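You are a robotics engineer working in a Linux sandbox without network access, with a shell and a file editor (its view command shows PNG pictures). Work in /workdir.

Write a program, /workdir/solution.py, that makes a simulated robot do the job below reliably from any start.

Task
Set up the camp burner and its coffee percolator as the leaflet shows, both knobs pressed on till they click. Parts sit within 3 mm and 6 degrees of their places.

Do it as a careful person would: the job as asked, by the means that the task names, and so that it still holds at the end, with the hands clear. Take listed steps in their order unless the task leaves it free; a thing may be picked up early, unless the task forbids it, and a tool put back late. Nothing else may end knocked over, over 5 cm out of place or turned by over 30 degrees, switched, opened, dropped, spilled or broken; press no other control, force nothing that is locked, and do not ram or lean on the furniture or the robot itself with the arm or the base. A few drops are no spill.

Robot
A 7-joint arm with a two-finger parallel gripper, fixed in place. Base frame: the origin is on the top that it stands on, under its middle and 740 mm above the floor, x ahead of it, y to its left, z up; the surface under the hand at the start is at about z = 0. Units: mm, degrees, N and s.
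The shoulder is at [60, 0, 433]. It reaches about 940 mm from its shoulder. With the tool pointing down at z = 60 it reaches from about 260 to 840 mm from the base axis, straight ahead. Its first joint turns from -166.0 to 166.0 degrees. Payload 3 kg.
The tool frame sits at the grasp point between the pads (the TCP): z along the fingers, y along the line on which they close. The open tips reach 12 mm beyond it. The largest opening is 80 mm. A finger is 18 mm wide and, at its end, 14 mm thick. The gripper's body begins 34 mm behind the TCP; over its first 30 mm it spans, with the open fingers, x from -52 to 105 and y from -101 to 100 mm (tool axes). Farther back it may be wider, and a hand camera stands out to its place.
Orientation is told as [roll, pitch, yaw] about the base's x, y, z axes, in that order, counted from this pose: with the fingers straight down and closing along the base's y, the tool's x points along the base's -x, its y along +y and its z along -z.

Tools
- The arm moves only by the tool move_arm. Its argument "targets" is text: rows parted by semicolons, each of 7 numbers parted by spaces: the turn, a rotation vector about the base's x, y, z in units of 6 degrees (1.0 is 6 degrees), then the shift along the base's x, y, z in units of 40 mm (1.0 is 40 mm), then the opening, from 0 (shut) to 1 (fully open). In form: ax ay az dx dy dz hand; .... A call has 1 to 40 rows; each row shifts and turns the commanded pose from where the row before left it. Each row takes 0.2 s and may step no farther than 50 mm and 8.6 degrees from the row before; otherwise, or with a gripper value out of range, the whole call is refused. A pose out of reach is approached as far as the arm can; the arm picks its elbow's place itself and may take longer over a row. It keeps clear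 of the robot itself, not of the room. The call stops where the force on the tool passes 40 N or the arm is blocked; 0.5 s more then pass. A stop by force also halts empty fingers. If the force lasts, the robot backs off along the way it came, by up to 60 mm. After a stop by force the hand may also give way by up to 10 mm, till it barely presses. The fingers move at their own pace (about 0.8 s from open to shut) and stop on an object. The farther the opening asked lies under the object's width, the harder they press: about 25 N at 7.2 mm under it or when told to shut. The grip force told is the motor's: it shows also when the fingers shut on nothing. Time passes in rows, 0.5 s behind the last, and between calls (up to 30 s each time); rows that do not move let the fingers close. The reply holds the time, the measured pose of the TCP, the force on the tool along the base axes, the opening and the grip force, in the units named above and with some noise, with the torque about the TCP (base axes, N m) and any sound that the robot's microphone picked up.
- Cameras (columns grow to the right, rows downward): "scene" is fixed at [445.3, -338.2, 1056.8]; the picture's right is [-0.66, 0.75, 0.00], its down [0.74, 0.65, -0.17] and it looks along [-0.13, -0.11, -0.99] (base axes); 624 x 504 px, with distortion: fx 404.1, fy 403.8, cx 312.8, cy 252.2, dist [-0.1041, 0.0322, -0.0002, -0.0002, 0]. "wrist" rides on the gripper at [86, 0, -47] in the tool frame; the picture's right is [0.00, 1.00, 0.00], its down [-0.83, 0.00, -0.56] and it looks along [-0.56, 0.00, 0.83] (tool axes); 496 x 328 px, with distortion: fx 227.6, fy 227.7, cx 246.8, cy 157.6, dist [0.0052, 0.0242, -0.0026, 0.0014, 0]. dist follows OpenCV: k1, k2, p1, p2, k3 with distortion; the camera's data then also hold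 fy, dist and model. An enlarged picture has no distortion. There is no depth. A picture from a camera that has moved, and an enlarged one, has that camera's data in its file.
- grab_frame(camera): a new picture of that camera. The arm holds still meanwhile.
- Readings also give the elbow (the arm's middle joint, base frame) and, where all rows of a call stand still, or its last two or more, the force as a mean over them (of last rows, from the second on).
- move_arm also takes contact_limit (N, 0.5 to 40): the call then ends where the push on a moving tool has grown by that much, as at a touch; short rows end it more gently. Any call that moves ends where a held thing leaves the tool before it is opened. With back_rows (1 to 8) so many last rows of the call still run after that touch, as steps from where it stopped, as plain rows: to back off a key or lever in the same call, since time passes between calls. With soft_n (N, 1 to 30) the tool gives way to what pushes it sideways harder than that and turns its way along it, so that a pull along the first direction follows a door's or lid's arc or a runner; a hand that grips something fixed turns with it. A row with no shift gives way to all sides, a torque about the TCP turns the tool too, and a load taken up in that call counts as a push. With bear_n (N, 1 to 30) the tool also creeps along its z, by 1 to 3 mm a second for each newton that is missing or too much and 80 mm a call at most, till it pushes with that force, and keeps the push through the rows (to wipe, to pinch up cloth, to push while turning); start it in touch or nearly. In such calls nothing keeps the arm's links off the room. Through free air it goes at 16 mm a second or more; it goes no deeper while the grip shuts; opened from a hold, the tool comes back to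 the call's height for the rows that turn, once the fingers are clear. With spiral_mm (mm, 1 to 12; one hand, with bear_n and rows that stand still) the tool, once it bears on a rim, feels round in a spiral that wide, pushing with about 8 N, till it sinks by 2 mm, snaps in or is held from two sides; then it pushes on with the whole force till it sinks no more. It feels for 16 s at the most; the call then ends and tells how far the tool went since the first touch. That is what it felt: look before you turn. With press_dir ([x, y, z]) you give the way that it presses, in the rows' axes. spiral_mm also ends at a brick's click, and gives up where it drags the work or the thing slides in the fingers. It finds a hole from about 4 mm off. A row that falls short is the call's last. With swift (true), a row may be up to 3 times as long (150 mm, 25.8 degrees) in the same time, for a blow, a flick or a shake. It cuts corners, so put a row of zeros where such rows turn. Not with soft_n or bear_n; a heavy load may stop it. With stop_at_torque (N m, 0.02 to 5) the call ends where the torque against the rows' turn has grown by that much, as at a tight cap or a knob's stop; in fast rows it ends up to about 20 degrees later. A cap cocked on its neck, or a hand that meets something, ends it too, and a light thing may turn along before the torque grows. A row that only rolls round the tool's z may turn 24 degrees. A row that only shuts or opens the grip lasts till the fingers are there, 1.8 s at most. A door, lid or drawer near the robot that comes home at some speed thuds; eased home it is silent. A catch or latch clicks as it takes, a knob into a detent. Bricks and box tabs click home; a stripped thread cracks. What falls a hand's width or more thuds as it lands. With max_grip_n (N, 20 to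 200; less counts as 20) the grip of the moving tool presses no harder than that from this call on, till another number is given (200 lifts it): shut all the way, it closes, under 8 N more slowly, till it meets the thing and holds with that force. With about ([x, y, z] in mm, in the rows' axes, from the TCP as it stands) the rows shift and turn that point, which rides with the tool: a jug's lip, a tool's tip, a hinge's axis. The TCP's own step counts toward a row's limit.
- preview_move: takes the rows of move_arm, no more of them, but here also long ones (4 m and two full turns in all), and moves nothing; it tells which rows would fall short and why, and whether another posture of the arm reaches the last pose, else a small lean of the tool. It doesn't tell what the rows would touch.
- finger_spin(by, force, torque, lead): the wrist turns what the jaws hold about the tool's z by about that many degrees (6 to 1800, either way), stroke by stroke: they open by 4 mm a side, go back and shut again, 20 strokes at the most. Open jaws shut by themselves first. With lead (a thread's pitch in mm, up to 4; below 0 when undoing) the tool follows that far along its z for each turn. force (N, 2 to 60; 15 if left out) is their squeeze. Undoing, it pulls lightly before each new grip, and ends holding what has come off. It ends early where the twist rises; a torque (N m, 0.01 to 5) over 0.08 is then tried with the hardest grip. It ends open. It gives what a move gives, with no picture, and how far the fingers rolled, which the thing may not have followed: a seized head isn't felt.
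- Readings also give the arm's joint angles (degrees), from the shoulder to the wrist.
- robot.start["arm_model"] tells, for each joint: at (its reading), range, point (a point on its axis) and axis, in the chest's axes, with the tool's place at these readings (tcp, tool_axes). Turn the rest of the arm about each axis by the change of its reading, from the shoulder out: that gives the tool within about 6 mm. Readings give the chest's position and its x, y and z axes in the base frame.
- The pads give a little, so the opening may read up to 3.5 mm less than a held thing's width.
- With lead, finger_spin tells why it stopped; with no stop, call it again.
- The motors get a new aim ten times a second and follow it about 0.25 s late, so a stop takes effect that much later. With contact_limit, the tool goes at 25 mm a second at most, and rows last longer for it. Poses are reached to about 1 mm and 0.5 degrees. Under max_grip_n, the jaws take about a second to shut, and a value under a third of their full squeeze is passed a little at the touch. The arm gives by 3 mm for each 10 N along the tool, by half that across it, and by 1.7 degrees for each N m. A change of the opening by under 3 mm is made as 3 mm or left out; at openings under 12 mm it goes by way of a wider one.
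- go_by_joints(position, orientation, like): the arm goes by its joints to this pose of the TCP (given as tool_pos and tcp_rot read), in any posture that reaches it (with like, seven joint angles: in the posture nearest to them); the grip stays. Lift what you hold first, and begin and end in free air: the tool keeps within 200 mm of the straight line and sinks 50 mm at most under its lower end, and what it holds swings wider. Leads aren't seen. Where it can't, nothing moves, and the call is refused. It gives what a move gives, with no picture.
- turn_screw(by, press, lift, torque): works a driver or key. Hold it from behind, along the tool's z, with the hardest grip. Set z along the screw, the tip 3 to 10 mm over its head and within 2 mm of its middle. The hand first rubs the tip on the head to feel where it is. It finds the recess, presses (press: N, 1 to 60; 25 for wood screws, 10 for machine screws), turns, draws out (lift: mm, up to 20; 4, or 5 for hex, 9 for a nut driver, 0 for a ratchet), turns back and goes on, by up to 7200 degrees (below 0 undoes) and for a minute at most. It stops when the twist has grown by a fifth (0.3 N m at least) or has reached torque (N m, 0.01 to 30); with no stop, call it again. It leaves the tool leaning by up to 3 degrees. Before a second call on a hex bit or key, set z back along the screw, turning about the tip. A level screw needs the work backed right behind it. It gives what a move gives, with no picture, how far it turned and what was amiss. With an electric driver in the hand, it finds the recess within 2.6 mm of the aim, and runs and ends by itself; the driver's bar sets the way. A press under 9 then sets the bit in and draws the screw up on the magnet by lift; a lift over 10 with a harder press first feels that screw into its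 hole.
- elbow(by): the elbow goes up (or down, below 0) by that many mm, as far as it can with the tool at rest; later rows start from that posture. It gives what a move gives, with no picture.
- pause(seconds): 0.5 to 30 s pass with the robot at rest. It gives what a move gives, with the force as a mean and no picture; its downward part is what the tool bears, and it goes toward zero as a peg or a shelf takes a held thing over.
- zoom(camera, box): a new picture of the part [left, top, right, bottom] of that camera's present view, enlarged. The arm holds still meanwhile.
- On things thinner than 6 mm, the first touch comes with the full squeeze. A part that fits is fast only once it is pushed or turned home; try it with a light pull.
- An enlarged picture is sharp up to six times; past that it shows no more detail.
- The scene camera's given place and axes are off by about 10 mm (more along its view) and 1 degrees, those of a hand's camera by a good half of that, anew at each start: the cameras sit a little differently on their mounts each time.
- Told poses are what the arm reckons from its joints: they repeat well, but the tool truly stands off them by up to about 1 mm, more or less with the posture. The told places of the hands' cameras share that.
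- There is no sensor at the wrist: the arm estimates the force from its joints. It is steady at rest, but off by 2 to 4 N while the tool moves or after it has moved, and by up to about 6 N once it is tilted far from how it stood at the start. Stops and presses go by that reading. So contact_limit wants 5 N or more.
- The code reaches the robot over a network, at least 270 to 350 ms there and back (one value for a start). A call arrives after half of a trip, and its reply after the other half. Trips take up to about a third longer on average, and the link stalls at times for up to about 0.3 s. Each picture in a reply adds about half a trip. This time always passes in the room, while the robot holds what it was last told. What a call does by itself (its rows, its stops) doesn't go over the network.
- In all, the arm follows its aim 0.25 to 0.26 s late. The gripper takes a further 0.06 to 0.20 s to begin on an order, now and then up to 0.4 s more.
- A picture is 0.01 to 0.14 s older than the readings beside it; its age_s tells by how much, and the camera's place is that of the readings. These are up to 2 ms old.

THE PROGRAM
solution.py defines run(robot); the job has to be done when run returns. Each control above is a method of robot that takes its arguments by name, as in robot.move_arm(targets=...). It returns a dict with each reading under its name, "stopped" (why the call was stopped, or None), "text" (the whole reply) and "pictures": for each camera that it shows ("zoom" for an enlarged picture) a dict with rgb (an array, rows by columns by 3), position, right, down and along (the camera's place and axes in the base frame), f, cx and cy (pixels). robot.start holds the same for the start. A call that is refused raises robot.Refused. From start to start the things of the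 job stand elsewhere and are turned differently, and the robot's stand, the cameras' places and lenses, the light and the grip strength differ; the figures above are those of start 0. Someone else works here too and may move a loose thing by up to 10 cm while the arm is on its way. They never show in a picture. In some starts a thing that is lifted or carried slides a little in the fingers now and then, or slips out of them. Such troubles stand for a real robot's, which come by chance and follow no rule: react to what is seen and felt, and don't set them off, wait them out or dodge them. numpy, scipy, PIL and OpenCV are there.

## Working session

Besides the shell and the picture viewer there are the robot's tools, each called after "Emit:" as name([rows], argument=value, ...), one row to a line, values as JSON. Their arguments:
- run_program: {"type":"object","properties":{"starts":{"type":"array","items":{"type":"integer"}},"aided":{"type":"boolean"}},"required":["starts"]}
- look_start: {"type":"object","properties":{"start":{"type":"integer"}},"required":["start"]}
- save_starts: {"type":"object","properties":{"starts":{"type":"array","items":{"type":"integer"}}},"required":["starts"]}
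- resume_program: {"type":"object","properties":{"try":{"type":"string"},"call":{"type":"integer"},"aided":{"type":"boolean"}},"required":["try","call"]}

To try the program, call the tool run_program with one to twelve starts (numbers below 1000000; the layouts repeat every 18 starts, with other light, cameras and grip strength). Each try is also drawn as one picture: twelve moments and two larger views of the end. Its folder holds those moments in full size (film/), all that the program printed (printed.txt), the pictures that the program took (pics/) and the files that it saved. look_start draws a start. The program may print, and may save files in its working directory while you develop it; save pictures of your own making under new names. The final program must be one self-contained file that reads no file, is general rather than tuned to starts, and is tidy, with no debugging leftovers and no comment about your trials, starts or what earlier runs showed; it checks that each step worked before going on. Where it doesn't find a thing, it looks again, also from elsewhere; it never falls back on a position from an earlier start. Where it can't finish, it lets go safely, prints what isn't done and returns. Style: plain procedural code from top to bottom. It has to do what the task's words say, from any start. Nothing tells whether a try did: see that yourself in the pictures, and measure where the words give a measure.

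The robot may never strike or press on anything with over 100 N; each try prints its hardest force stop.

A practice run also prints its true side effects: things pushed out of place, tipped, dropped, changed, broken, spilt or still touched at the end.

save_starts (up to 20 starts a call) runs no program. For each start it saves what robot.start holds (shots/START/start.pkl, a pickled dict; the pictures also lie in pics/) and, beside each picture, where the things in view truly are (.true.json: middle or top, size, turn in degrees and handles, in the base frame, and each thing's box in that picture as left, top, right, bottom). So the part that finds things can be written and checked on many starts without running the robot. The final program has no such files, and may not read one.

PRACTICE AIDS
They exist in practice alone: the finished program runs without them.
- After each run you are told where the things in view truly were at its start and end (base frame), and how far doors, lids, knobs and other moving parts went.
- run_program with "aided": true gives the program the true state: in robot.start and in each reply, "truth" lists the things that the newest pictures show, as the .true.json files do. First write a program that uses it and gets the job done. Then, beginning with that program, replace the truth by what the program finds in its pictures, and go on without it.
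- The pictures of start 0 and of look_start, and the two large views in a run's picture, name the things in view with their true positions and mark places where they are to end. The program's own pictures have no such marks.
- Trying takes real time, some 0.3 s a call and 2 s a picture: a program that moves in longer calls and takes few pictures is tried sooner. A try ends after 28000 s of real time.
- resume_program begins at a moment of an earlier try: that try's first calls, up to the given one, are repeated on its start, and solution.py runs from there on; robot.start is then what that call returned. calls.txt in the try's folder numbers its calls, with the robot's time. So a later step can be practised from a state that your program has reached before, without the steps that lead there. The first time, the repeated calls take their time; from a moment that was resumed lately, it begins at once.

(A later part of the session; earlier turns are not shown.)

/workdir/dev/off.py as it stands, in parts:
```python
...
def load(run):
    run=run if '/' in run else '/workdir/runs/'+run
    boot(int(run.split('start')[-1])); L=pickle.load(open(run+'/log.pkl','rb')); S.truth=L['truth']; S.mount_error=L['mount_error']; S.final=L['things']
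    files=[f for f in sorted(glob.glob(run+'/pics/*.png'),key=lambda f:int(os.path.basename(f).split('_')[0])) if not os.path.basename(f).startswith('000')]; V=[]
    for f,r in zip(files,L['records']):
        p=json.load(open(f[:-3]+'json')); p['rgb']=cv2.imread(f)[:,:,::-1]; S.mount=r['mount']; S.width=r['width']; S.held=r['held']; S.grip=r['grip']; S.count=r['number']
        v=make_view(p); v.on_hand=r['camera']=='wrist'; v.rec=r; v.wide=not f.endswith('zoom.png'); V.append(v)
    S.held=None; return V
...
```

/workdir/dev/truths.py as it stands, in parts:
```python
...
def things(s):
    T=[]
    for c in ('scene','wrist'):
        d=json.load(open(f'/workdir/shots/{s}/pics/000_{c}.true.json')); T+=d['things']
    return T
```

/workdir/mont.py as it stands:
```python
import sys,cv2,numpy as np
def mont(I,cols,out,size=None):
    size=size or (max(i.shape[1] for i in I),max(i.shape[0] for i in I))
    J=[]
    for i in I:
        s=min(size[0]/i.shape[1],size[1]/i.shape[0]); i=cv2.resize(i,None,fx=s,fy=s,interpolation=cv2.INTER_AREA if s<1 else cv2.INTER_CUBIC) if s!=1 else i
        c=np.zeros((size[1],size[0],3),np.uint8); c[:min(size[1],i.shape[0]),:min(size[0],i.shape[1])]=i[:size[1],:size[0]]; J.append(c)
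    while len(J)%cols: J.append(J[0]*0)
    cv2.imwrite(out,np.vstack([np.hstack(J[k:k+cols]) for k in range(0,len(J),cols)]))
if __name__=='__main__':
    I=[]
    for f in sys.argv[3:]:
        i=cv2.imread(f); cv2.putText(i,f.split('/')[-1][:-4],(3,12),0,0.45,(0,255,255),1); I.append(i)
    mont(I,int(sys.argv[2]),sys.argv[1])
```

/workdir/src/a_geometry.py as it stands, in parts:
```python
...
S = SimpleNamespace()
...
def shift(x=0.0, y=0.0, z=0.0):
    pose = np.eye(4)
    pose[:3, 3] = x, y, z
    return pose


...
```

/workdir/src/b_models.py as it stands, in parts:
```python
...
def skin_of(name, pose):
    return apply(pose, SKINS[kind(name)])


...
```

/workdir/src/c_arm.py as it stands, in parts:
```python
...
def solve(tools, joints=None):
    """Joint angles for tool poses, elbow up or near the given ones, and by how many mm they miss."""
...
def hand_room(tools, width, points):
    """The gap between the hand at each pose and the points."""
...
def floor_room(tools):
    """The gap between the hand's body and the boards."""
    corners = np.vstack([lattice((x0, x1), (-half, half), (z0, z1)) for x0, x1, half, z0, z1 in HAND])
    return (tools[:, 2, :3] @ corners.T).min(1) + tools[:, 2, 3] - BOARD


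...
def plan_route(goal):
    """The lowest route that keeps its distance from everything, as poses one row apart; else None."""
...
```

Emit:
run_program(starts=[36,37,38,39], aided=true)

```text
start 36: the program ran to its end; ended at 239 s after 97 calls; force stops 0; side effects: none; picture: runs/017_start36/film.png
truly, at the start (base frame, mm): camp burner middle [177.0, -487.0, 24.0], turned 84.0 degrees; burner head middle [93.0, -807.0, 21.0], turned 120.0 degrees; burner cap middle [216.0, -722.0, 16.0], turned 163.0 degrees; pot support middle [268.0, -651.0, 35.0], turned 90.0 degrees; pot support middle [218.0, -651.0, 35.0], turned 90.0 degrees; pot support middle [168.0, -651.0, 35.0], turned 90.0 degrees; coffee pot middle [100.0, -293.0, 68.0], turned 120.0 degrees; pump stem middle [35.0, -670.0, 68.0], turned 177.0 degrees; coffee basket middle [165.0, -156.0, 27.0], turned 90.0 degrees; spreader plate middle [298.0, -130.0, 14.0], turned 91.0 degrees; pot lid middle [245.0, -308.0, 19.0], turned 90.0 degrees; gas knob middle [115.0, -623.0, 16.0], turned -137.0 degrees; lid knob middle [23.0, -785.0, 18.0], turned -96.0 degrees; percolator leaflet middle [-132.0, -503.0, 133.0], turned 88.0 degrees
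truly, at the end (base frame, mm): camp burner middle [177.0, -486.0, 24.0], turned 84.0 degrees; burner head middle [159.0, -485.0, 48.0], turned 9.0 degrees; burner cap middle [216.0, -722.0, 16.0], turned 163.0 degrees; pot support middle [268.0, -651.0, 35.0], turned 90.0 degrees; pot support middle [218.0, -651.0, 35.0], turned 90.0 degrees; pot support middle [168.0, -651.0, 35.0], turned 90.0 degrees; coffee pot middle [100.0, -293.0, 68.0], turned 120.0 degrees; pump stem middle [35.0, -670.0, 68.0], turned 178.0 degrees; coffee basket middle [165.0, -156.0, 27.0], turned 90.0 degrees; spreader plate middle [298.0, -130.0, 14.0], turned 91.0 degrees; pot lid middle [245.0, -308.0, 19.0], turned 90.0 degrees; gas knob middle [249.0, -494.0, 34.0], turned 22.0 degrees; lid knob middle [23.0, -785.0, 18.0], turned -96.0 degrees; burner board middle [168.0, -709.0, 12.0], turned 90.0 degrees; yellow cloth middle [224.0, -937.0, 19.0], its own corners [[229.0, -946.0, 1.0], [218.0, -851.0, 6.0], [203.0, -856.0, 23.0], [298.0, -1011.0, 1.0]], 29% lying open
Not done: burner cap, support 1, support 2, support 3, pot, pump stem, basket, spreader plate, lid, lid knob

start 37: the program ran to its end; ended at 1235 s after 627 calls; force stops 0; side effects: none; picture: runs/017_start37/film.png
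truly, at the start (base frame, mm): camp burner middle [506.0, 157.0, 24.0], turned 41.0 degrees; burner head middle [484.0, -18.0, 13.0], turned -148.0 degrees; burner cap middle [177.0, 63.0, 16.0], turned 60.0 degrees; pot support middle [437.0, 3.0, 35.0], turned 45.0 degrees; pot support middle [401.0, 39.0, 35.0], turned 45.0 degrees; pot support middle [366.0, 74.0, 35.0], turned 45.0 degrees; coffee pot middle [461.0, 356.0, 66.0], turned 46.0 degrees; pump stem middle [320.0, 163.0, 68.0], turned 155.0 degrees; coffee basket middle [715.0, 416.0, 27.0], turned 38.0 degrees; spreader plate middle [798.0, 362.0, 14.0], turned 114.0 degrees; pot lid middle [664.0, 234.0, 19.0], turned 111.0 degrees; gas knob middle [231.0, 27.0, 16.0], turned -174.0 degrees; lid knob middle [291.0, -49.0, 21.0], turned 22.0 degrees; percolator leaflet middle [236.0, 416.0, 133.0], turned 35.0 degrees
truly, at the end (base frame, mm): camp burner middle [506.0, 157.0, 24.0], turned 41.0 degrees; burner head middle [484.0, -18.0, 13.0], turned -148.0 degrees; burner cap middle [177.0, 63.0, 16.0], turned 60.0 degrees; pot support middle [437.0, 3.0, 35.0], turned 45.0 degrees; pot support middle [401.0, 39.0, 35.0], turned 45.0 degrees; pot support middle [366.0, 74.0, 35.0], turned 45.0 degrees; coffee pot middle [461.0, 356.0, 66.0], turned 46.0 degrees; pump stem middle [320.0, 163.0, 68.0], turned 155.0 degrees; coffee basket middle [715.0, 416.0, 27.0], turned 38.0 degrees; spreader plate middle [798.0, 362.0, 14.0], turned 114.0 degrees; pot lid middle [664.0, 234.0, 19.0], turned 111.0 degrees; gas knob middle [231.0, 27.0, 16.0], turned -175.0 degrees; lid knob middle [291.0, -49.0, 21.0], turned 22.0 degrees; burner board middle [325.0, 33.0, 12.0], turned 45.0 degrees;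 yellow cloth middle [203.0, -185.0, 19.0], its own corners [[200.0, -194.0, 1.0], [259.0, -119.0, 6.0], [245.0, -112.0, 23.0], [203.0, -290.0, 1.0]], 29% lying open; percolator leaflet middle [236.0, 416.0, 133.0], turned 35.0 degrees
Not done: gas knob, burner head, burner cap, support 1, support 2, support 3, pot, pump stem, basket, spreader plate, lid, lid knob

start 38: the program ran to its end; ended at 1973 s after 834 calls; force stops 0; side effects: pc cap on the floor; picture: runs/017_start38/film.png
truly, at the start (base frame, mm): camp burner middle [459.0, -204.0, 24.0], turned 4.0 degrees; burner head middle [200.0, -123.0, 21.0], turned 91.0 degrees; burner cap middle [209.0, -366.0, 13.0], turned -39.0 degrees; pot support middle [280.0, -321.0, 35.0], turned 0.0 degrees; pot support middle [280.0, -271.0, 35.0], turned 0.0 degrees; pot support middle [280.0, -221.0, 35.0], turned 0.0 degrees; coffee pot middle [650.0, -164.0, 68.0], turned 33.0 degrees; pump stem middle [287.0, -136.0, 68.0], turned 0.0 degrees; coffee basket middle [790.0, -223.0, 27.0], turned 3.0 degrees; spreader plate middle [800.0, -310.0, 14.0], turned -175.0 degrees; pot lid middle [620.0, -345.0, 19.0], turned -40.0 degrees; gas knob middle [146.0, -147.0, 16.0], turned -107.0 degrees; lid knob middle [277.0, -73.0, 18.0], turned 22.0 degrees; burner board middle [222.0, -222.0, 12.0], turned 0.0 degrees; yellow cloth middle [13.0, -274.0, 19.0], its own corners [[4.0, -279.0, 1.0], [99.0, -268.0, 6.0], [94.0, -253.0, 23.0], [-61.0, -348.0, 1.0]], 29% lying open
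truly, at the end (base frame, mm): camp burner middle [470.0, -202.0, 24.0], turned 4.0 degrees; burner head middle [354.0, -357.0, 23.0], turned 75.0 degrees; burner cap middle [464.0, -1004.0, -732.0], turned -100.0 degrees; pot support middle [390.0, -333.0, 35.0], turned 22.0 degrees; pot support middle [371.0, -287.0, 35.0], turned 23.0 degrees; pot support middle [351.0, -241.0, 35.0], turned 22.0 degrees; coffee pot middle [650.0, -164.0, 68.0], turned 33.0 degrees; pump stem middle [252.0, -368.0, 68.0], turned -8.0 degrees; coffee basket middle [790.0, -223.0, 27.0], turned 3.0 degrees; spreader plate middle [800.0, -310.0, 14.0], turned -175.0 degrees; pot lid middle [620.0, -345.0, 19.0], turned -40.0 degrees; gas knob middle [149.0, -128.0, 14.0], turned 173.0 degrees; lid knob middle [297.0, -83.0, 13.0], turned 58.0 degrees; burner board middle [299.0, -263.0, 12.0], turned 22.0 degrees; yellow cloth middle [13.0, -274.0, 19.0], its own corners [[4.0, -279.0, 1.0], [99.0, -268.0, 6.0], [94.0, -253.0, 23.0], [-61.0, -348.0, 1.0]], 29% lying open; percolator leaflet middle [396.0, 88.0, 133.0], turned -1.0 degrees
Not done: gas knob, burner head, burner cap, support 1, support 2, support 3, pot, pump stem, basket, spreader plate, lid, lid knob

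start 39: the program ran to its end; ended at 1521 s after 640 calls; force stops 0; side effects: none; picture: runs/017_start39/film.png
truly, at the start (base frame, mm): camp burner middle [142.0, -489.0, 24.0], turned 95.0 degrees; burner head middle [269.0, -722.0, 23.0], turned 90.0 degrees; burner cap middle [139.0, -809.0, 16.0], turned 72.0 degrees; pot support middle [278.0, -645.0, 35.0], turned 90.0 degrees; pot support middle [228.0, -645.0, 35.0], turned 90.0 degrees; pot support middle [178.0, -645.0, 35.0], turned 90.0 degrees; coffee pot middle [116.0, -297.0, 68.0], turned 118.0 degrees; pump stem middle [93.0, -638.0, 68.0], turned 90.0 degrees; coffee basket middle [187.0, -163.0, 27.0], turned 88.0 degrees; spreader plate middle [283.0, -199.0, 14.0], turned 88.0 degrees; pot lid middle [292.0, -329.0, 19.0], turned 124.0 degrees; gas knob middle [228.0, -806.0, 16.0], turned 59.0 degrees; lid knob middle [73.0, -701.0, 21.0], turned 134.0 degrees; burner board middle [178.0, -703.0, 12.0], turned 90.0 degrees; coffee pot board middle [188.0, -255.0, 4.0], turned 88.0 degrees
truly, at the end (base frame, mm): camp burner middle [143.0, -489.0, 24.0], turned 95.0 degrees; burner head middle [125.0, -491.0, 48.0], turned 80.0 degrees; burner cap middle [124.0, -491.0, 63.0], turned -73.0 degrees; pot support middle [278.0, -645.0, 35.0], turned 90.0 degrees; pot support middle [228.0, -645.0, 35.0], turned 90.0 degrees; pot support middle [184.0, -664.0, 33.0], turned 90.0 degrees; coffee pot middle [116.0, -297.0, 68.0], turned 118.0 degrees; pump stem middle [153.0, -758.0, 68.0], turned -135.0 degrees; coffee basket middle [187.0, -163.0, 27.0], turned 88.0 degrees; spreader plate middle [283.0, -199.0, 14.0], turned 88.0 degrees; pot lid middle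 [292.0, -329.0, 19.0], turned 124.0 degrees; gas knob middle [214.0, -483.0, 34.0], turned -26.0 degrees; lid knob middle [74.0, -701.0, 21.0], turned 134.0 degrees; burner board middle [179.0, -702.0, 12.0], turned 90.0 degrees; yellow cloth middle [224.0, -937.0, 19.0], its own corners [[229.0, -946.0, 1.0], [218.0, -851.0, 6.0], [203.0, -856.0, 23.0], [298.0, -1011.0, 1.0]], 29% lying open; percolator leaflet middle [-139.0, -576.0, 133.0], turned 80.0 degrees
Not done: support 1, support 2, support 3, pot, pump stem, basket, spreader plate, lid, lid knob
```

```bash
cd /workdir; tail -n 16 runs/017_start36/log.txt | cut -c1-150; echo; grep -v "zoom for\|seen" runs/017_start37/log.txt | sed -n 8,45p | cut -c1-170
```

```text
 191.2  246 p34 travel [ 161. -487.  105.] 25
 197.4  254 p35 in hand burner head q 0.82 0.82 [-0.3  0.1  0.3  0.2  0.1  0.1] [-0.5  0.   0.4  0.3 -0.   0.1]
 197.4  254 p35 target burner q 0.93 [-0.2 -0.1  0.   0.  -0.   0.1]
 202.5  261 p35 entry [ 0.2 -0.2  0.1 -0.1 -0.2  0.1]
 204.3  264 p35 sunk [ 0.  -0.5  0.1  0.3  0.1  0. ] [0.  0.5 5.1] 46.8 False
 209.6  271 p36 check burner head q 0.88 0.88 [ 0.  -0.5 -0.1 -0.  -0.  -0. ] [ 0.1 -0.6 -0.1 -0.2 -0.1  0. ]
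 209.6  271 p36 travel [ 259. -710.  251.] 19
 215.2  276 p38 look support 3 0.15 err [-2.6 20.5  0. ] tilt 0/0 yaw 179 WRONG
 215.2  277 p39 look burner cap 0.95 err [ 1.   0.2 -0.2] tilt 0/0
 215.2  280 p39  zoom for support 3 0.58
 215.2  284 p40   seen support 3 0.65 err [ 0.7 -0.3  0. ] tilt 0/0 yaw 0
 215.2  284 p40 travel [ 259. -711.  251.] 4
 223.8  289 p42 look burner cap 0.95 err [ 0.9  0.6 -0.4] tilt 0/0
 223.8  292 p42 travel [ 259. -710.  250.] 4
 230.2  297 p44 look burner cap 0.95 err [ 0.7  0.4 -0.2] tilt 0/0
 238.5  307 p45 END

  33.6   38 p7 leaflet 0.10
  33.6   38 p7 travel [695. 261. 333.] 19
  44.9  125 p17 travel [347.  29. 333.] 26
  91.0  142 p22 travel [274.  38. 251.] 10
 101.2  147 p24 look gas knob 0.94 err [ 0.7 -0.3 -0.5] tilt 0/0
 101.2  148 p24 hold gas knob cost 5.4 (38, 0, 23) of 22
 101.2  148 p24 travel [234.  26.  60.] 14
 107.2  153 p25 look gas knob 0.66 err [ 0.8  0.2 -0.4] tilt 0/0
 113.2  157 p25 down [ 0.   0.1  0.4 -0.   0.1  0. ]
 114.7  159 p25 shut 27.1
 117.1  164 p25 travel [556. 102.  84.] 23
 122.9  175 p26 in hand gas knob q 0.87 0.88 [-0.6  0.4  0.  -0.   0.1 -0. ] [-0.7  0.4  0.  -0.1 -0.  -0.1]
 122.9  175 p26 target burner q 0.00 [-3. -3.  0.  0.  0.  0.]
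 122.9  175 p26 travel [536. 160. 373.] 20
 128.6  189 p28 burner 0.39 0.22
 128.6  191 p29 burner 0.28 0.17
 128.6  191 p29 travel [662. 150. 373.] 11
 135.5  202 p31 burner 0.26 0.19
 135.5  203 p32 burner 0.22 0.12
 135.5  204 p32 travel [538. 301. 373.] 14
 142.4  216 p34 burner 0.36 0.19
 142.4  217 p35 burner 0.22 0.17
 142.4  218 p35 travel [406. 182. 373.] 13
 149.2  230 p37 burner 0.32 0.21
 149.2  231 p38 burner 0.27 0.20
 149.2  231 p38 travel [538.  41. 373.] 14
 156.2  244 p40 burner 0.37 0.18
 156.2  245 p41 burner 0.27 0.19
 156.2  245 p41 travel [556. 102.  84.] 19
 164.0  254 p42 in hand gas knob q 0.91 0.92 [-0.1 -0.   0.  -0.  -0.2 -0. ] [-0.1 -0.   0.  -0.  -0.2 -0. ]
 164.0  254 p42 target burner q 0.00 [0. 2. 0. 0. 0. 0.]
 164.0  254 p42 travel [538. 171. 373.] 20
 169.6  268 p44 burner 0.33 0.18
 169.6  269 p45 burner 0.26 0.17
 169.6  270 p45 travel [662. 150. 373.] 11
 176.0  280 p47 burner 0.33 0.24
 176.0  282 p48 burner 0.23 0.10
 176.0  282 p48 travel [538. 301. 373.] 14
```

```bash
cd /workdir; grep -v "zoom for\|seen" runs/017_start38/log.txt | sed -n 8,70p | cut -c1-170
```

```text
  33.4   37 p7 leaflet 0.16
  33.4   37 p7 travel [ 667. -226.  333.] 19
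  44.9  133 p18 travel [ 239. -223.  333.] 27
  96.5  153 p23 travel [ 168. -185.  250.] 10
 107.6  158 p25 look gas knob 0.88 err [ 0.6 -0.1 -0.5] tilt 0/0
 107.6  159 p25 hold gas knob cost 11.5 (47, 7, 17) of 1
 107.6  159 p25 travel [ 144. -156.   59.] 23
 115.1  165 p26 look gas knob 0.92 err [ 0.2 -0.7 -0.5] tilt 0/0
 121.2  168 p26 down [ 0.  -0.4 -0.5  0.  -0.1  0.1]
 122.6  171 p26 shut 27.0
 125.1  175 p26 travel [ 466. -284.   82.] 24
 130.8  186 p26   < move_arm [465.2, -283.7, 81.8] [-0.2, 0.4, 0.6]  heard: thud
 130.8  188 p27   TRUTH MOVED burner head [200.0, -123.0, 21.0] -> [239.0, -178.0, 21.0] tilt 0
 130.8  188 p27   TRUTH MOVED burner cap [209.0, -366.0, 13.0] -> [464.0, -1004.0, -732.0] tilt 0
 130.8  188 p27   TRUTH MOVED pump stem [287.0, -136.0, 68.0] -> [326.0, -158.0, 68.0] tilt 0
 130.8  188 p27   TRUTH MOVED lid knob [277.0, -73.0, 18.0] -> [297.0, -83.0, 13.0] tilt 0
 130.8  188 p27   TRUTH MOVED burner board [222.0, -222.0, 12.0] -> [297.0, -261.0, 12.0] tilt 0
 130.8  188 p27 in hand gas knob q 0.96 0.96 [-0.1  0.2 -0.6 -0.   0.4 -0. ] [-0.2  0.3 -0.6 -0.2  0.1 -0.3]
 130.8  188 p27 target burner q 0.00 [-3. -3.  0.  0.  0.  0.]
 130.8  188 p27 travel [ 480. -222.  373.] 20
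 136.5  197 p28 travel [ 599. -227.  373.] 11
 140.3  204 p29 travel [488. -85. 373.] 14
 144.8  211 p30 travel [ 350. -222.  373.] 14
 149.4  219 p31 travel [ 469. -357.  373.] 14
 153.9  226 p32 travel [ 466. -284.   82.] 20
 159.6  236 p33 in hand gas knob q 0.96 0.97 [-0.   0.  -0.  -0.1  0.  -0.1] [-0.1  0.1  0.  -0.4 -0.1 -0.4]
 159.6  236 p33 target burner q 0.00 [-3. -3.  0.  0.  0.  0.]
 159.6  236 p33 travel [ 480. -222.  373.] 20
 165.1  245 p34 travel [ 599. -227.  373.] 11
 169.2  252 p35 travel [488. -85. 373.] 14
 173.6  259 p36 travel [ 350. -222.  373.] 14
 178.0  266 p37 travel [ 469. -357.  373.] 14
 182.6  273 p38 travel [ 467. -284.   82.] 20
 188.2  282 p39 in hand gas knob q 0.97 0.98 [ 0.2  0.1  0.2 -0.  -0.3 -0. ] [-0.   0.1  0.  -0.1 -1.4 -0.1]
 188.2  282 p39 target burner q 0.00 [-3. -3.  0.  0.  0.  0.]
 188.2  283 p39 travel [ 480. -222.  373.] 20
 193.7  291 p39 travel [ 480. -222.  373.] 3
 195.2  294 p40 travel [ 599. -227.  373.] 10
 198.9  301 p41 travel [488. -85. 373.] 14
 203.2  308 p42 travel [ 350. -222.  373.] 14
 207.7  315 p43 travel [ 469. -357.  373.] 14
 212.1  323 p44 travel [ 466. -283.   82.] 20
 217.7  332 p45 in hand gas knob q 0.97 0.98 [ 0.  0. -0. -0. -0. -0.] [-0.3  0.1 -0.1 -0.1 -1.1 -0.1]
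 217.7  332 p45 target burner q 0.00 [-3. -3.  0.  0.  0.  0.]
 217.7  332 p45 travel [ 480. -222.  373.] 20
 223.4  342 p46 travel [ 599. -227.  373.] 11
 227.3  348 p47 travel [488. -85. 373.] 14
 231.8  356 p48 travel [ 350. -222.  373.] 14
 236.2  364 p49 travel [ 469. -357.  373.] 14
 240.6  371 p50 travel [ 464. -284.   82.] 20
 246.3  380 p51 in hand gas knob q 0.97 0.98 [-0.  0.  0. -0. -0. -0.] [-0.3  0.1 -0.1 -0.1 -1.2 -0.1]
 246.3  380 p51 target burner q 0.00 [-3. -3.  0.  0.  0.  0.]
 246.3  380 p51 travel [ 480. -222.  373.] 20
 251.8  390 p52 travel [ 599. -227.  373.] 11
 255.7  396 p53 travel [488. -85. 373.] 14
 260.1  403 p54 travel [ 350. -222.  373.] 14
 264.5  410 p55 travel [ 469. -357.  373.] 14
 269.0  418 p56 travel [ 466. -285.   82.] 20
 274.6  428 p57 in hand gas knob q 0.94 0.95 [ 0.3  0.   0.8  0.1 -0.1  0.1] [ 0.4 -0.   0.8  0.2  0.5  0.2]
 274.6  428 p57 target burner q 0.00 [-3. -3.  0.  0.  0.  0.]
 274.6  428 p57 travel [ 480. -222.  373.] 20
 280.2  437 p58 travel [ 599. -227.  373.] 11
 284.0  443 p59 travel [488. -85. 373.] 14
```

```bash
cd /workdir; grep -v "zoom for\|seen" runs/017_start39/log.txt | awk '$1>250' | head -70 | cut -c1-170
```

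```text
 254.7  337 p59 look support 1 0.64 err [-0.2 -0.1  0.3] tilt 0/0 yaw 0
 260.2  340 p59 down [ 0.1 -0.2 -0.  -0.2 -0.1 -0.2]
 261.4  342 p59 shut 3.7
 263.8  348 p59 travel [  65. -496.  123.] 56
 277.7  381 p60 in hand support 1 q 0.29 0.42 [ 0.1 -0.2 -0.  -0.1 -0.1 -0.1] [-0.2 -0.1 -9.4  0.4 -9.6 -0.1]
 277.7  381 p60 target burner q 0.99 [ 0.8  0.2  0.  -0.   0.  -0. ]
 283.5  392 p60   < move_arm [65.1, -495.4, 90.2] [-0.6, 0.2, 1.4]  stopped in row 3: the force on the tool changed by as much as was asked; the commanded pose now lies o
 283.5  392 p60 sunk [-0.2 -0.  19.7 -0.1 -0.  -0.1] [-0.6  0.2  1.4] 3.7 False
 285.7  396 p60 travel [  65. -495.  115.] 13
 289.2  404 p61   TRUTH MOVED support 4 [80.0, -493.0, 104.0] -> [84.0, -493.0, 100.0] tilt 10
 289.2  404 p61 in hand support 1 q 0.42 0.46 [ 0.  -0.1  0.   0.2 -0.   0. ] [ 2.6 -0.2 -0.8  0.4  2.5  0.1]
 289.2  404 p61 target burner q 0.99 [ 0.  -0.1  0.   0.   0.   0. ]
 294.3  415 p61   < move_arm [64.5, -495.8, 90.1] [-1.0, -0.4, 1.1]  stopped in row 3: the force on the tool changed by as much as was asked; the commanded pose now lies 
 294.3  415 p61 sunk [-0.8 -0.3 19.6  0.1  0.   0.2] [-1.  -0.4  1.1] 3.7 False
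 296.4  420 p61 travel [  67. -495.  115.] 13
 299.9  428 p62 in hand support 1 q 0.47 0.52 [-0.  -0.1 -0.   0.3  0.  -0.1] [ 3.7 -0.2  1.3  0.3  4.9  0.3]
 299.9  429 p62 target burner q 0.94 [-0.1  0.   0.  -0.  -0.  -0. ]
 305.0  439 p62   < move_arm [65.8, -495.3, 90.2] [-1.0, 0.2, 1.8]  stopped in row 3: the force on the tool changed by as much as was asked; the commanded pose now lies o
 305.0  439 p62 sunk [-0.7  0.2 19.6 -0.2  0.1 -0.1] [-1.   0.2  1.8] 3.7 False
 307.2  443 p62 travel [  65. -494.  115.] 13
 310.7  450 p63 in hand support 1 q 0.48 0.51 [-0.1 -0.1 -0.   0.3 -0.1 -0.1] [ 1.  -0.1  0.1  0.2  1.7  0. ]
 310.7  450 p63 target burner q 0.97 [ 0.2  0.1  0.  -0.   0.  -0. ]
 315.9  460 p63   < move_arm [64.8, -494.7, 90.0] [0.2, 0.6, 0.5]  stopped in row 3: the force on the tool changed by as much as was asked; the commanded pose now lies on
 315.9  460 p63 sunk [-0.7 -0.6 19.4 -0.1 -0.2 -0. ] [0.2 0.6 0.5] 3.7 False
 318.1  464 p63 travel [  64. -495.  115.] 13
 321.7  471 p64 in hand support 1 q 0.48 0.54 [-0.1 -0.  -0.   0.2 -0.1 -0.1] [-0.5 -0.2  2.8  0.3  1.8 -0.1]
 321.7  471 p64 target burner q 0.95 [-0.4 -0.1  0.   0.  -0.   0. ]
 326.8  480 p64   < move_arm [64.3, -495.7, 90.0] [0.6, -0.5, 0.6]  stopped in row 3: the force on the tool changed by as much as was asked; the commanded pose now lies o
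 326.8  480 p64 sunk [ 0.3 -0.3 19.4  0.1 -0.1 -0.2] [ 0.6 -0.5  0.6] 3.7 False
 329.0  484 p64 travel [  65. -497.  115.] 14
 332.7  492 p65 in hand support 1 q 0.49 0.58 [-0.1 -0.   0.   0.1 -0.1  0. ] [-0.7  0.3  4.  -0.1  3.  -0.6]
 332.7  492 p65 target burner q 0.94 [ 0.3 -0.   0.   0.   0.   0. ]
 337.5  500 p65 entry [ 0.3  0.2  2.2  0.2 -0.3  0.1]
 338.7  504 p65   < move_arm [65.6, -496.5, 89.9] [0.2, 1.0, 0.8]  stopped in row 2: the force on the tool changed by as much as was asked; the commanded pose now lies on
 338.7  504 p65 sunk [ 0.2  0.1 19.2  0.2 -0.3  0.1] [0.2 1.  0.8] 3.7 False
 340.9  509 p65 put down support 1 [ 178. -638.    8.]
 340.9  510 p65 travel [ 178. -629.   80.] 62
 353.4  537 p65 travel [ 178. -629.   80.] 16
 355.9  541 p65   < move_arm [180.3, -643.7, 230.7] [0.2, 0.1, -0.7]  heard: thud
 358.6  544 p65 travel [ 183. -611.  438.] 13
 362.1  547 p67 look support 1 0.60 err [ 4.4 -3.9  0. ] tilt 0/0 yaw -3
 362.1  548 p68 look support 1 0.60 err [ 4.5 -2.8 -0. ] tilt 0/0 yaw 177
 362.1  549 p68 hold support 1 cost 6.2 (30, 0, 0) of 1
 362.1  549 p68 travel [ 182. -657.   88.] 33
 371.8  556 p69 look support 1 0.42 err [ 5.2  0.6 -0. ] tilt 0/0 yaw -4
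 376.0  559 p69 travel [ 178. -305.  333.] 26
 382.1  574 p73 travel [ 125. -716.  333.] 25
 394.9  591 p77 travel [ 155. -520.  333.] 14
 406.6  604 p81 travel [ 287. -219.  333.] 21
 418.0  615 p83 travel [  86. -283.  251.] 16
 426.8  621 p85 look support 1 0.01 err [-23.4 241.1 -65. ] tilt 0/10 yaw -89 WRONG
 426.8  636 p88 travel [ 203. -285.  333.] 12
 440.6  647 p90 travel [ 225. -635.  251.] 23
 450.1  653 p92 look support 1 0.13 err [ 0.7 16.5  0. ] tilt 0/0 yaw 173 WRONG
 450.1  663 p94 travel [ 225. -654.  251.] 5
 459.8  668 p96 look support 1 0.52 err [ 4.8 -6.  -0. ] tilt 1/0 yaw -3
 459.8  668 p96 hold support 1 cost 10.2 (38, 6, 0) of 1
 459.8  668 p96 travel [ 183. -635.   88.] 20
 466.4  673 p97 look support 1 0.43 err [-1.4  5.9  1. ] tilt 0/58 yaw -3
 470.6  676 p97 travel [ 209. -264.  333.] 27
 476.9  689 p100 travel [ 124. -705.  333.] 28
 489.4  695 p100 travel [ 124. -705.  333.] 4
 491.0  705 p103 travel [ 162. -511.  333.] 15
 500.4  718 p107 travel [ 291. -209.  333.] 22
 512.8  731 p110 travel [ 174. -786.  333.] 36
 526.5  746 p113 travel [ 299. -374.  333.] 26
 538.9  758 p116 travel [ 246. -667.  333.] 20
 549.0  769 p118 travel [ 226. -653.  251.] 9
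 556.4  773 p120 look support 1 0.50 err [ 4.9 -0.7  0. ] tilt 0/0 yaw 1
 556.4  773 p120 hold support 1 cost 11.7 (38, 6, 0) of 1
```

```bash
cd /workdir; ls runs/017_start38/film; sed -n 30,48p runs/017_start38/calls.txt; ls runs/017_start38/pics | sed -n 45,64p | tr '\n' ' '; ls runs/017_start39/pics | grep png | sed -n 55,70p | tr '\n' ' '; grep -n "support" runs/017_start36/log.txt | cut -c1-130
```

```text
00_0s.png
01_78s.png
02_131s.png
03_212s.png
04_306s.png
05_480s.png
06_675s.png
07_990s.png
08_1161s.png
09_1439s.png
10_1690s.png
11_1973s.png
30 99.7 s zoom
31 101.2 s zoom
32 103.7 s zoom
33 107.6 s move_arm
34 107.9 s grab_frame
35 108.5 s zoom
36 115.1 s move_arm
37 115.5 s preview_move
38 115.9 s zoom
39 117.7 s move_arm
40 119.3 s move_arm
41 121.2 s move_arm
42 122.6 s move_arm
43 125.1 s move_arm
44 130.8 s move_arm
45 131.2 s zoom
46 136.5 s move_arm
47 136.8 s grab_frame
48 140.3 s move_arm
040_zoom.json 040_zoom.png 041_zoom.json 041_zoom.png 042_zoom.json 042_zoom.png 045_wrist.json 045_wrist.png 046_zoom.json 046_zoom.png 050_zoom.json 050_zoom.png 059_zoom.json 059_zoom.png 061_wrist.json 061_wrist.png 064_wrist.json 064_wrist.png 066_wrist.json 066_wrist.png 133_zoom.png 134_zoom.png 137_wrist.png 138_zoom.png 141_wrist.png 142_zoom.png 145_zoom.png 155_zoom.png 161_zoom.png 168_zoom.png 175_zoom.png 181_zoom.png 188_zoom.png 201_wrist.png 202_zoom.png 203_zoom.png 19:  64.9  103 p12   seen support 1 0.62 err [1.5 2.2 0. ] tilt 0/0 yaw 0
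20:  64.9  104 p12   seen support 2 0.55 err [ 1.7 17.2 -0. ] tilt 0/0 yaw -180 WRONG
22:  64.9  107 p13   seen support 3 0.72 err [ 1.6 17.2 -0. ] tilt 0/0 yaw -180 WRONG
41: 108.0  141 p24 look support 2 0.26 err [ 0.6 15.1  0. ] tilt 0/0 yaw 173 WRONG
43: 108.0  145 p25  zoom for support 2 0.69
44: 108.0  149 p26   seen support 2 0.77 err [0.6 0.4 0. ] tilt 0/0 yaw -0
78: 215.2  276 p38 look support 3 0.15 err [-2.6 20.5  0. ] tilt 0/0 yaw 179 WRONG
80: 215.2  280 p39  zoom for support 3 0.58
81: 215.2  284 p40   seen support 3 0.65 err [ 0.7 -0.3  0. ] tilt 0/0 yaw 0
```

View /workdir/runs/017_start38/film.png

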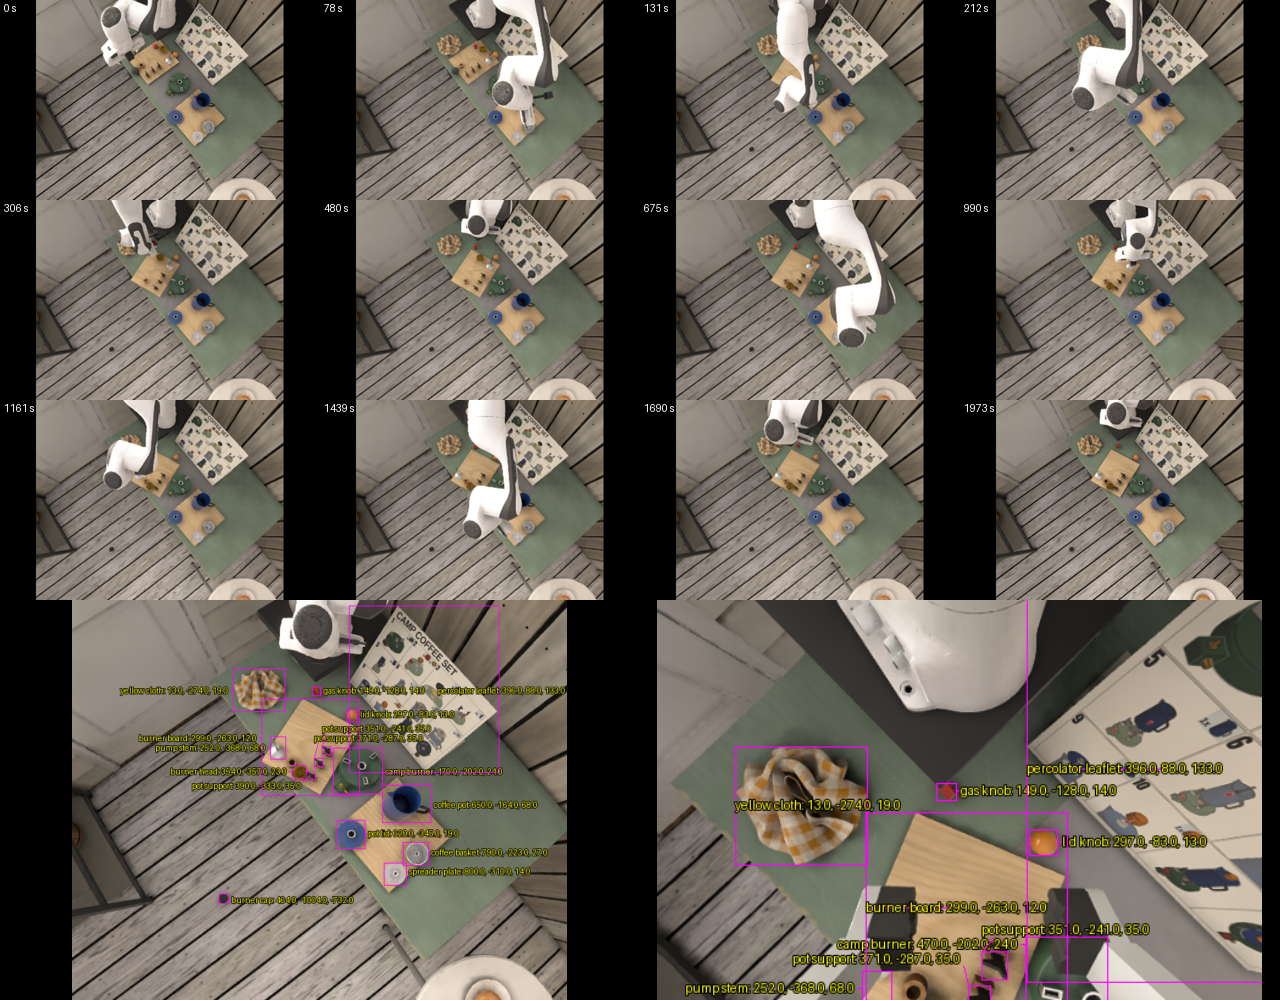

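```bash
cd /workdir; grep "seen" runs/017_start38/log.txt | awk '$1<110' | cut -c1-110; cat > tmp/r1.py <<'E'
exec(open('/workdir/dev/off.py').read())
V=load('017_start38'); v=[v for v in V if v.number==27][0]; r=v.rec
S.things=dict(r['things']); print({n:p[:3,3].round() for n,p in S.things.items()})
S.held='gas knob'; S.grip=r['grip']; S.width=27
start=shift(z=35)@S.things['gas knob']@np.linalg.inv(S.grip); S.tool=S.aim=start; S.joints=solve(start[None])[0][0]
P=np.array(plan_route(r['tool']))
for T in P:
    rooms={n:hand_room(T[None],27,skin_of(n,p))[0] for n,p in S.things.items() if n!='gas knob'}; n=min(rooms,key=rooms.get)
    print(T[:3,3].round(),T[:3,2].round(2),n,rooms[n].round(),floor_room(T[None]).round())
E
python3 tmp/r1.py
```

```text
  44.9   56 p9   seen pot 0.91 err [ 0.3  0.4 -0.3] tilt 0/0 yaw -0
  44.9   58 p9   seen basket 0.86 err [ 1.3  0.6 -0.1] tilt 0/0
  44.9   61 p9   seen pump stem 0.24 err [ 270.4 -109.1   -4.2] tilt 14/0 WRONG
  44.9   64 p9   seen support 1 0.48 err [262.8 217.7  -0. ] tilt 0/0 yaw -25 WRONG
  44.9   64 p9   seen support 1 0.36 err [254.3 223.5   0. ] tilt 0/0 yaw 144 WRONG
  44.9   66 p9   seen support 2 0.48 err [262.8 217.7  -0. ] tilt 0/0 yaw -25 WRONG
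  44.9   66 p9   seen support 2 0.36 err [254.3 223.5   0. ] tilt 0/0 yaw 144 WRONG
  44.9   68 p9   seen support 3 0.48 err [262.8 217.7  -0. ] tilt 0/0 yaw -25 WRONG
  44.9   68 p9   seen support 3 0.36 err [254.3 223.5   0. ] tilt 0/0 yaw 144 WRONG
  44.9   76 p10   seen lid 0.86 err [ 0.5  0.9 -0.4] tilt 0/0
  44.9   77 p10   seen spreader plate 0.34 err [-144.6 -119.2    0. ] tilt 0/0 WRONG
  44.9   78 p10   seen pump stem 0.48 err [ 361.2 -265.7   -8. ] tilt 25/0 WRONG
  44.9   78 p10   seen support 1 0.64 err [410.5 -75.9   0. ] tilt 0/0 yaw -90 WRONG
  44.9   83 p11   seen lid knob 0.81 err [ 1.6 -0.2  0.4] tilt 15/17
  44.9   84 p11   seen pump stem 0.29 err [3.3 1.  0. ] tilt 0/0
  44.9   93 p12   seen spreader plate 0.86 err [ 1.   1.  -0.3] tilt 0/0
  44.9   97 p13   seen pump stem 0.72 err [ 0.8 -0.4 -0.1] tilt 0/0
  44.9  115 p15   seen support 2 0.73 err [ 410.5 -151.     0. ] tilt 0/0 yaw 90 WRONG
  44.9  116 p15   seen support 3 0.27 err [ 460.  -193.9    0. ] tilt 0/0 yaw -91 WRONG
  44.9  126 p16   seen support 3 0.27 err [ 459.9 -111.1   -0. ] tilt 0/0 yaw 91 WRONG
  44.9  126 p16   seen support 3 0.30 err [ 459.9 -181.7    0. ] tilt 0/0 yaw -93 WRONG
  44.9  129 p17   seen support 3 0.31 err [337.9 314.3  -0. ] tilt 0/0 yaw 90 WRONG
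  44.9  129 p17   seen support 3 0.32 err [338.5 349.9   0. ] tilt 0/0 yaw -92 WRONG
  44.9  133 p18   seen support 3 0.22 err [246.2 241.5   0. ] tilt 0/0 yaw 90 WRONG
  44.9  133 p18   seen support 3 0.37 err [179.9 215.5  -0. ] tilt 0/0 yaw 48 WRONG
  96.5  142 p20   seen wooden ring 0.91 at [ 203. -312.    8.] tilt 0
  96.5  142 p20   seen burner cap 0.48 err [0.9 1.7 3. ] tilt 0/21
  96.5  145 p21   seen gas knob 0.86 err [ 0.  -0.3 -0.3] tilt 0/0
  96.5  148 p22   seen burner head 0.87 err [-0.1  0.1 -0.3] tilt 0/0
  96.5  152 p23   seen burner cap 0.90 err [ 0.5 -0.2 -0.2] tilt 21/21
  96.5  153 p23   seen support 3 0.73 err [ 0.7 -0.2  0. ] tilt 0/0 yaw 0
{'stand': array([60., -0.,  0.]), 'robot': array([60., -0.,  0.]), 'burner': array([ 458., -186.,   -0.]), 'leaflet': array([390.,  -6.,  -0.]), 'pot': array([ 641., -169.,    8.]), 'basket': array([ 791., -222.,    8.]), 'lid': array([ 621., -344.,    8.]), 'support 1': array([ 691., -404.,    8.]), 'holder 8': array([ 691., -404.,    8.]), 'lid knob': array([279., -77.,   6.]), 'spreader plate': array([ 801., -309.,    8.]), 'pump stem': array([ 288., -136.,    8.]), 'support 2': array([ 691., -464.,    8.]), 'holder 13': array([ 691., -464.,    8.]), 'wooden ring': array([ 203., -312.,    8.]), 'gas knob': array([ 146., -148.,    7.]), 'burner head': array([ 200., -123.,    8.]), 'burner cap': array([ 209., -363.,    5.]), 'support 3': array([ 288., -321.,    8.]), 'holder 19': array([ 288., -321.,    8.])}
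[ 148. -165.   60.] [ 0.19  0.71 -0.68] stand 18.0 [44.]
[ 152. -174.   61.] [ 0.19  0.71 -0.68] stand 26.0 [45.]
[ 161. -191.   64.] [ 0.19  0.71 -0.68] stand 30.0 [49.]
[ 170. -208.   69.] [ 0.19  0.71 -0.68] stand 30.0 [53.]
[ 179. -224.   74.] [ 0.19  0.71 -0.68] stand 30.0 [59.]
[ 188. -240.   81.] [ 0.19  0.71 -0.68] stand 30.0 [65.]
[ 202. -253.   83.] [ 0.18  0.71 -0.68] support 3 29.0 [67.]
[ 219. -262.   81.] [ 0.16  0.71 -0.68] support 3 27.0 [66.]
[ 237. -270.   80.] [ 0.14  0.72 -0.68] support 3 26.0 [65.]
[ 255. -277.   80.] [ 0.13  0.72 -0.68] support 3 25.0 [64.]
[ 274. -282.   79.] [ 0.11  0.72 -0.68] support 3 25.0 [64.]
[ 293. -287.   79.] [ 0.09  0.72 -0.68] support 3 24.0 [63.]
[ 312. -290.   79.] [ 0.07  0.73 -0.68] support 3 23.0 [63.]
[ 332. -292.   79.] [ 0.06  0.73 -0.68] support 3 22.0 [63.]
[ 351. -293.   79.] [ 0.04  0.73 -0.68] support 3 25.0 [64.]
[ 371. -293.   79.] [ 0.02  0.73 -0.68] support 3 26.0 [64.]
[ 390. -292.   80.] [ 0.01  0.73 -0.68] support 3 27.0 [65.]
[ 410. -289.   81.] [-0.01  0.73 -0.68] stand 30.0 [65.]
[ 429. -286.   82.] [-0.03  0.73 -0.68] stand 30.0 [66.]
[ 448. -282.   83.] [-0.04  0.73 -0.68] stand 30.0 [67.]
[ 457. -279.   83.] [-0.05  0.73 -0.68] stand 30.0 [68.]
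[ 465. -284.   82.] [-0.05  0.73 -0.68] stand 30.0 [66.]
[ 465. -284.   82.] [-0.05  0.73 -0.68] stand 30.0 [66.]
[ 465. -284.   82.] [-0.05  0.73 -0.68] stand 30.0 [66.]
```

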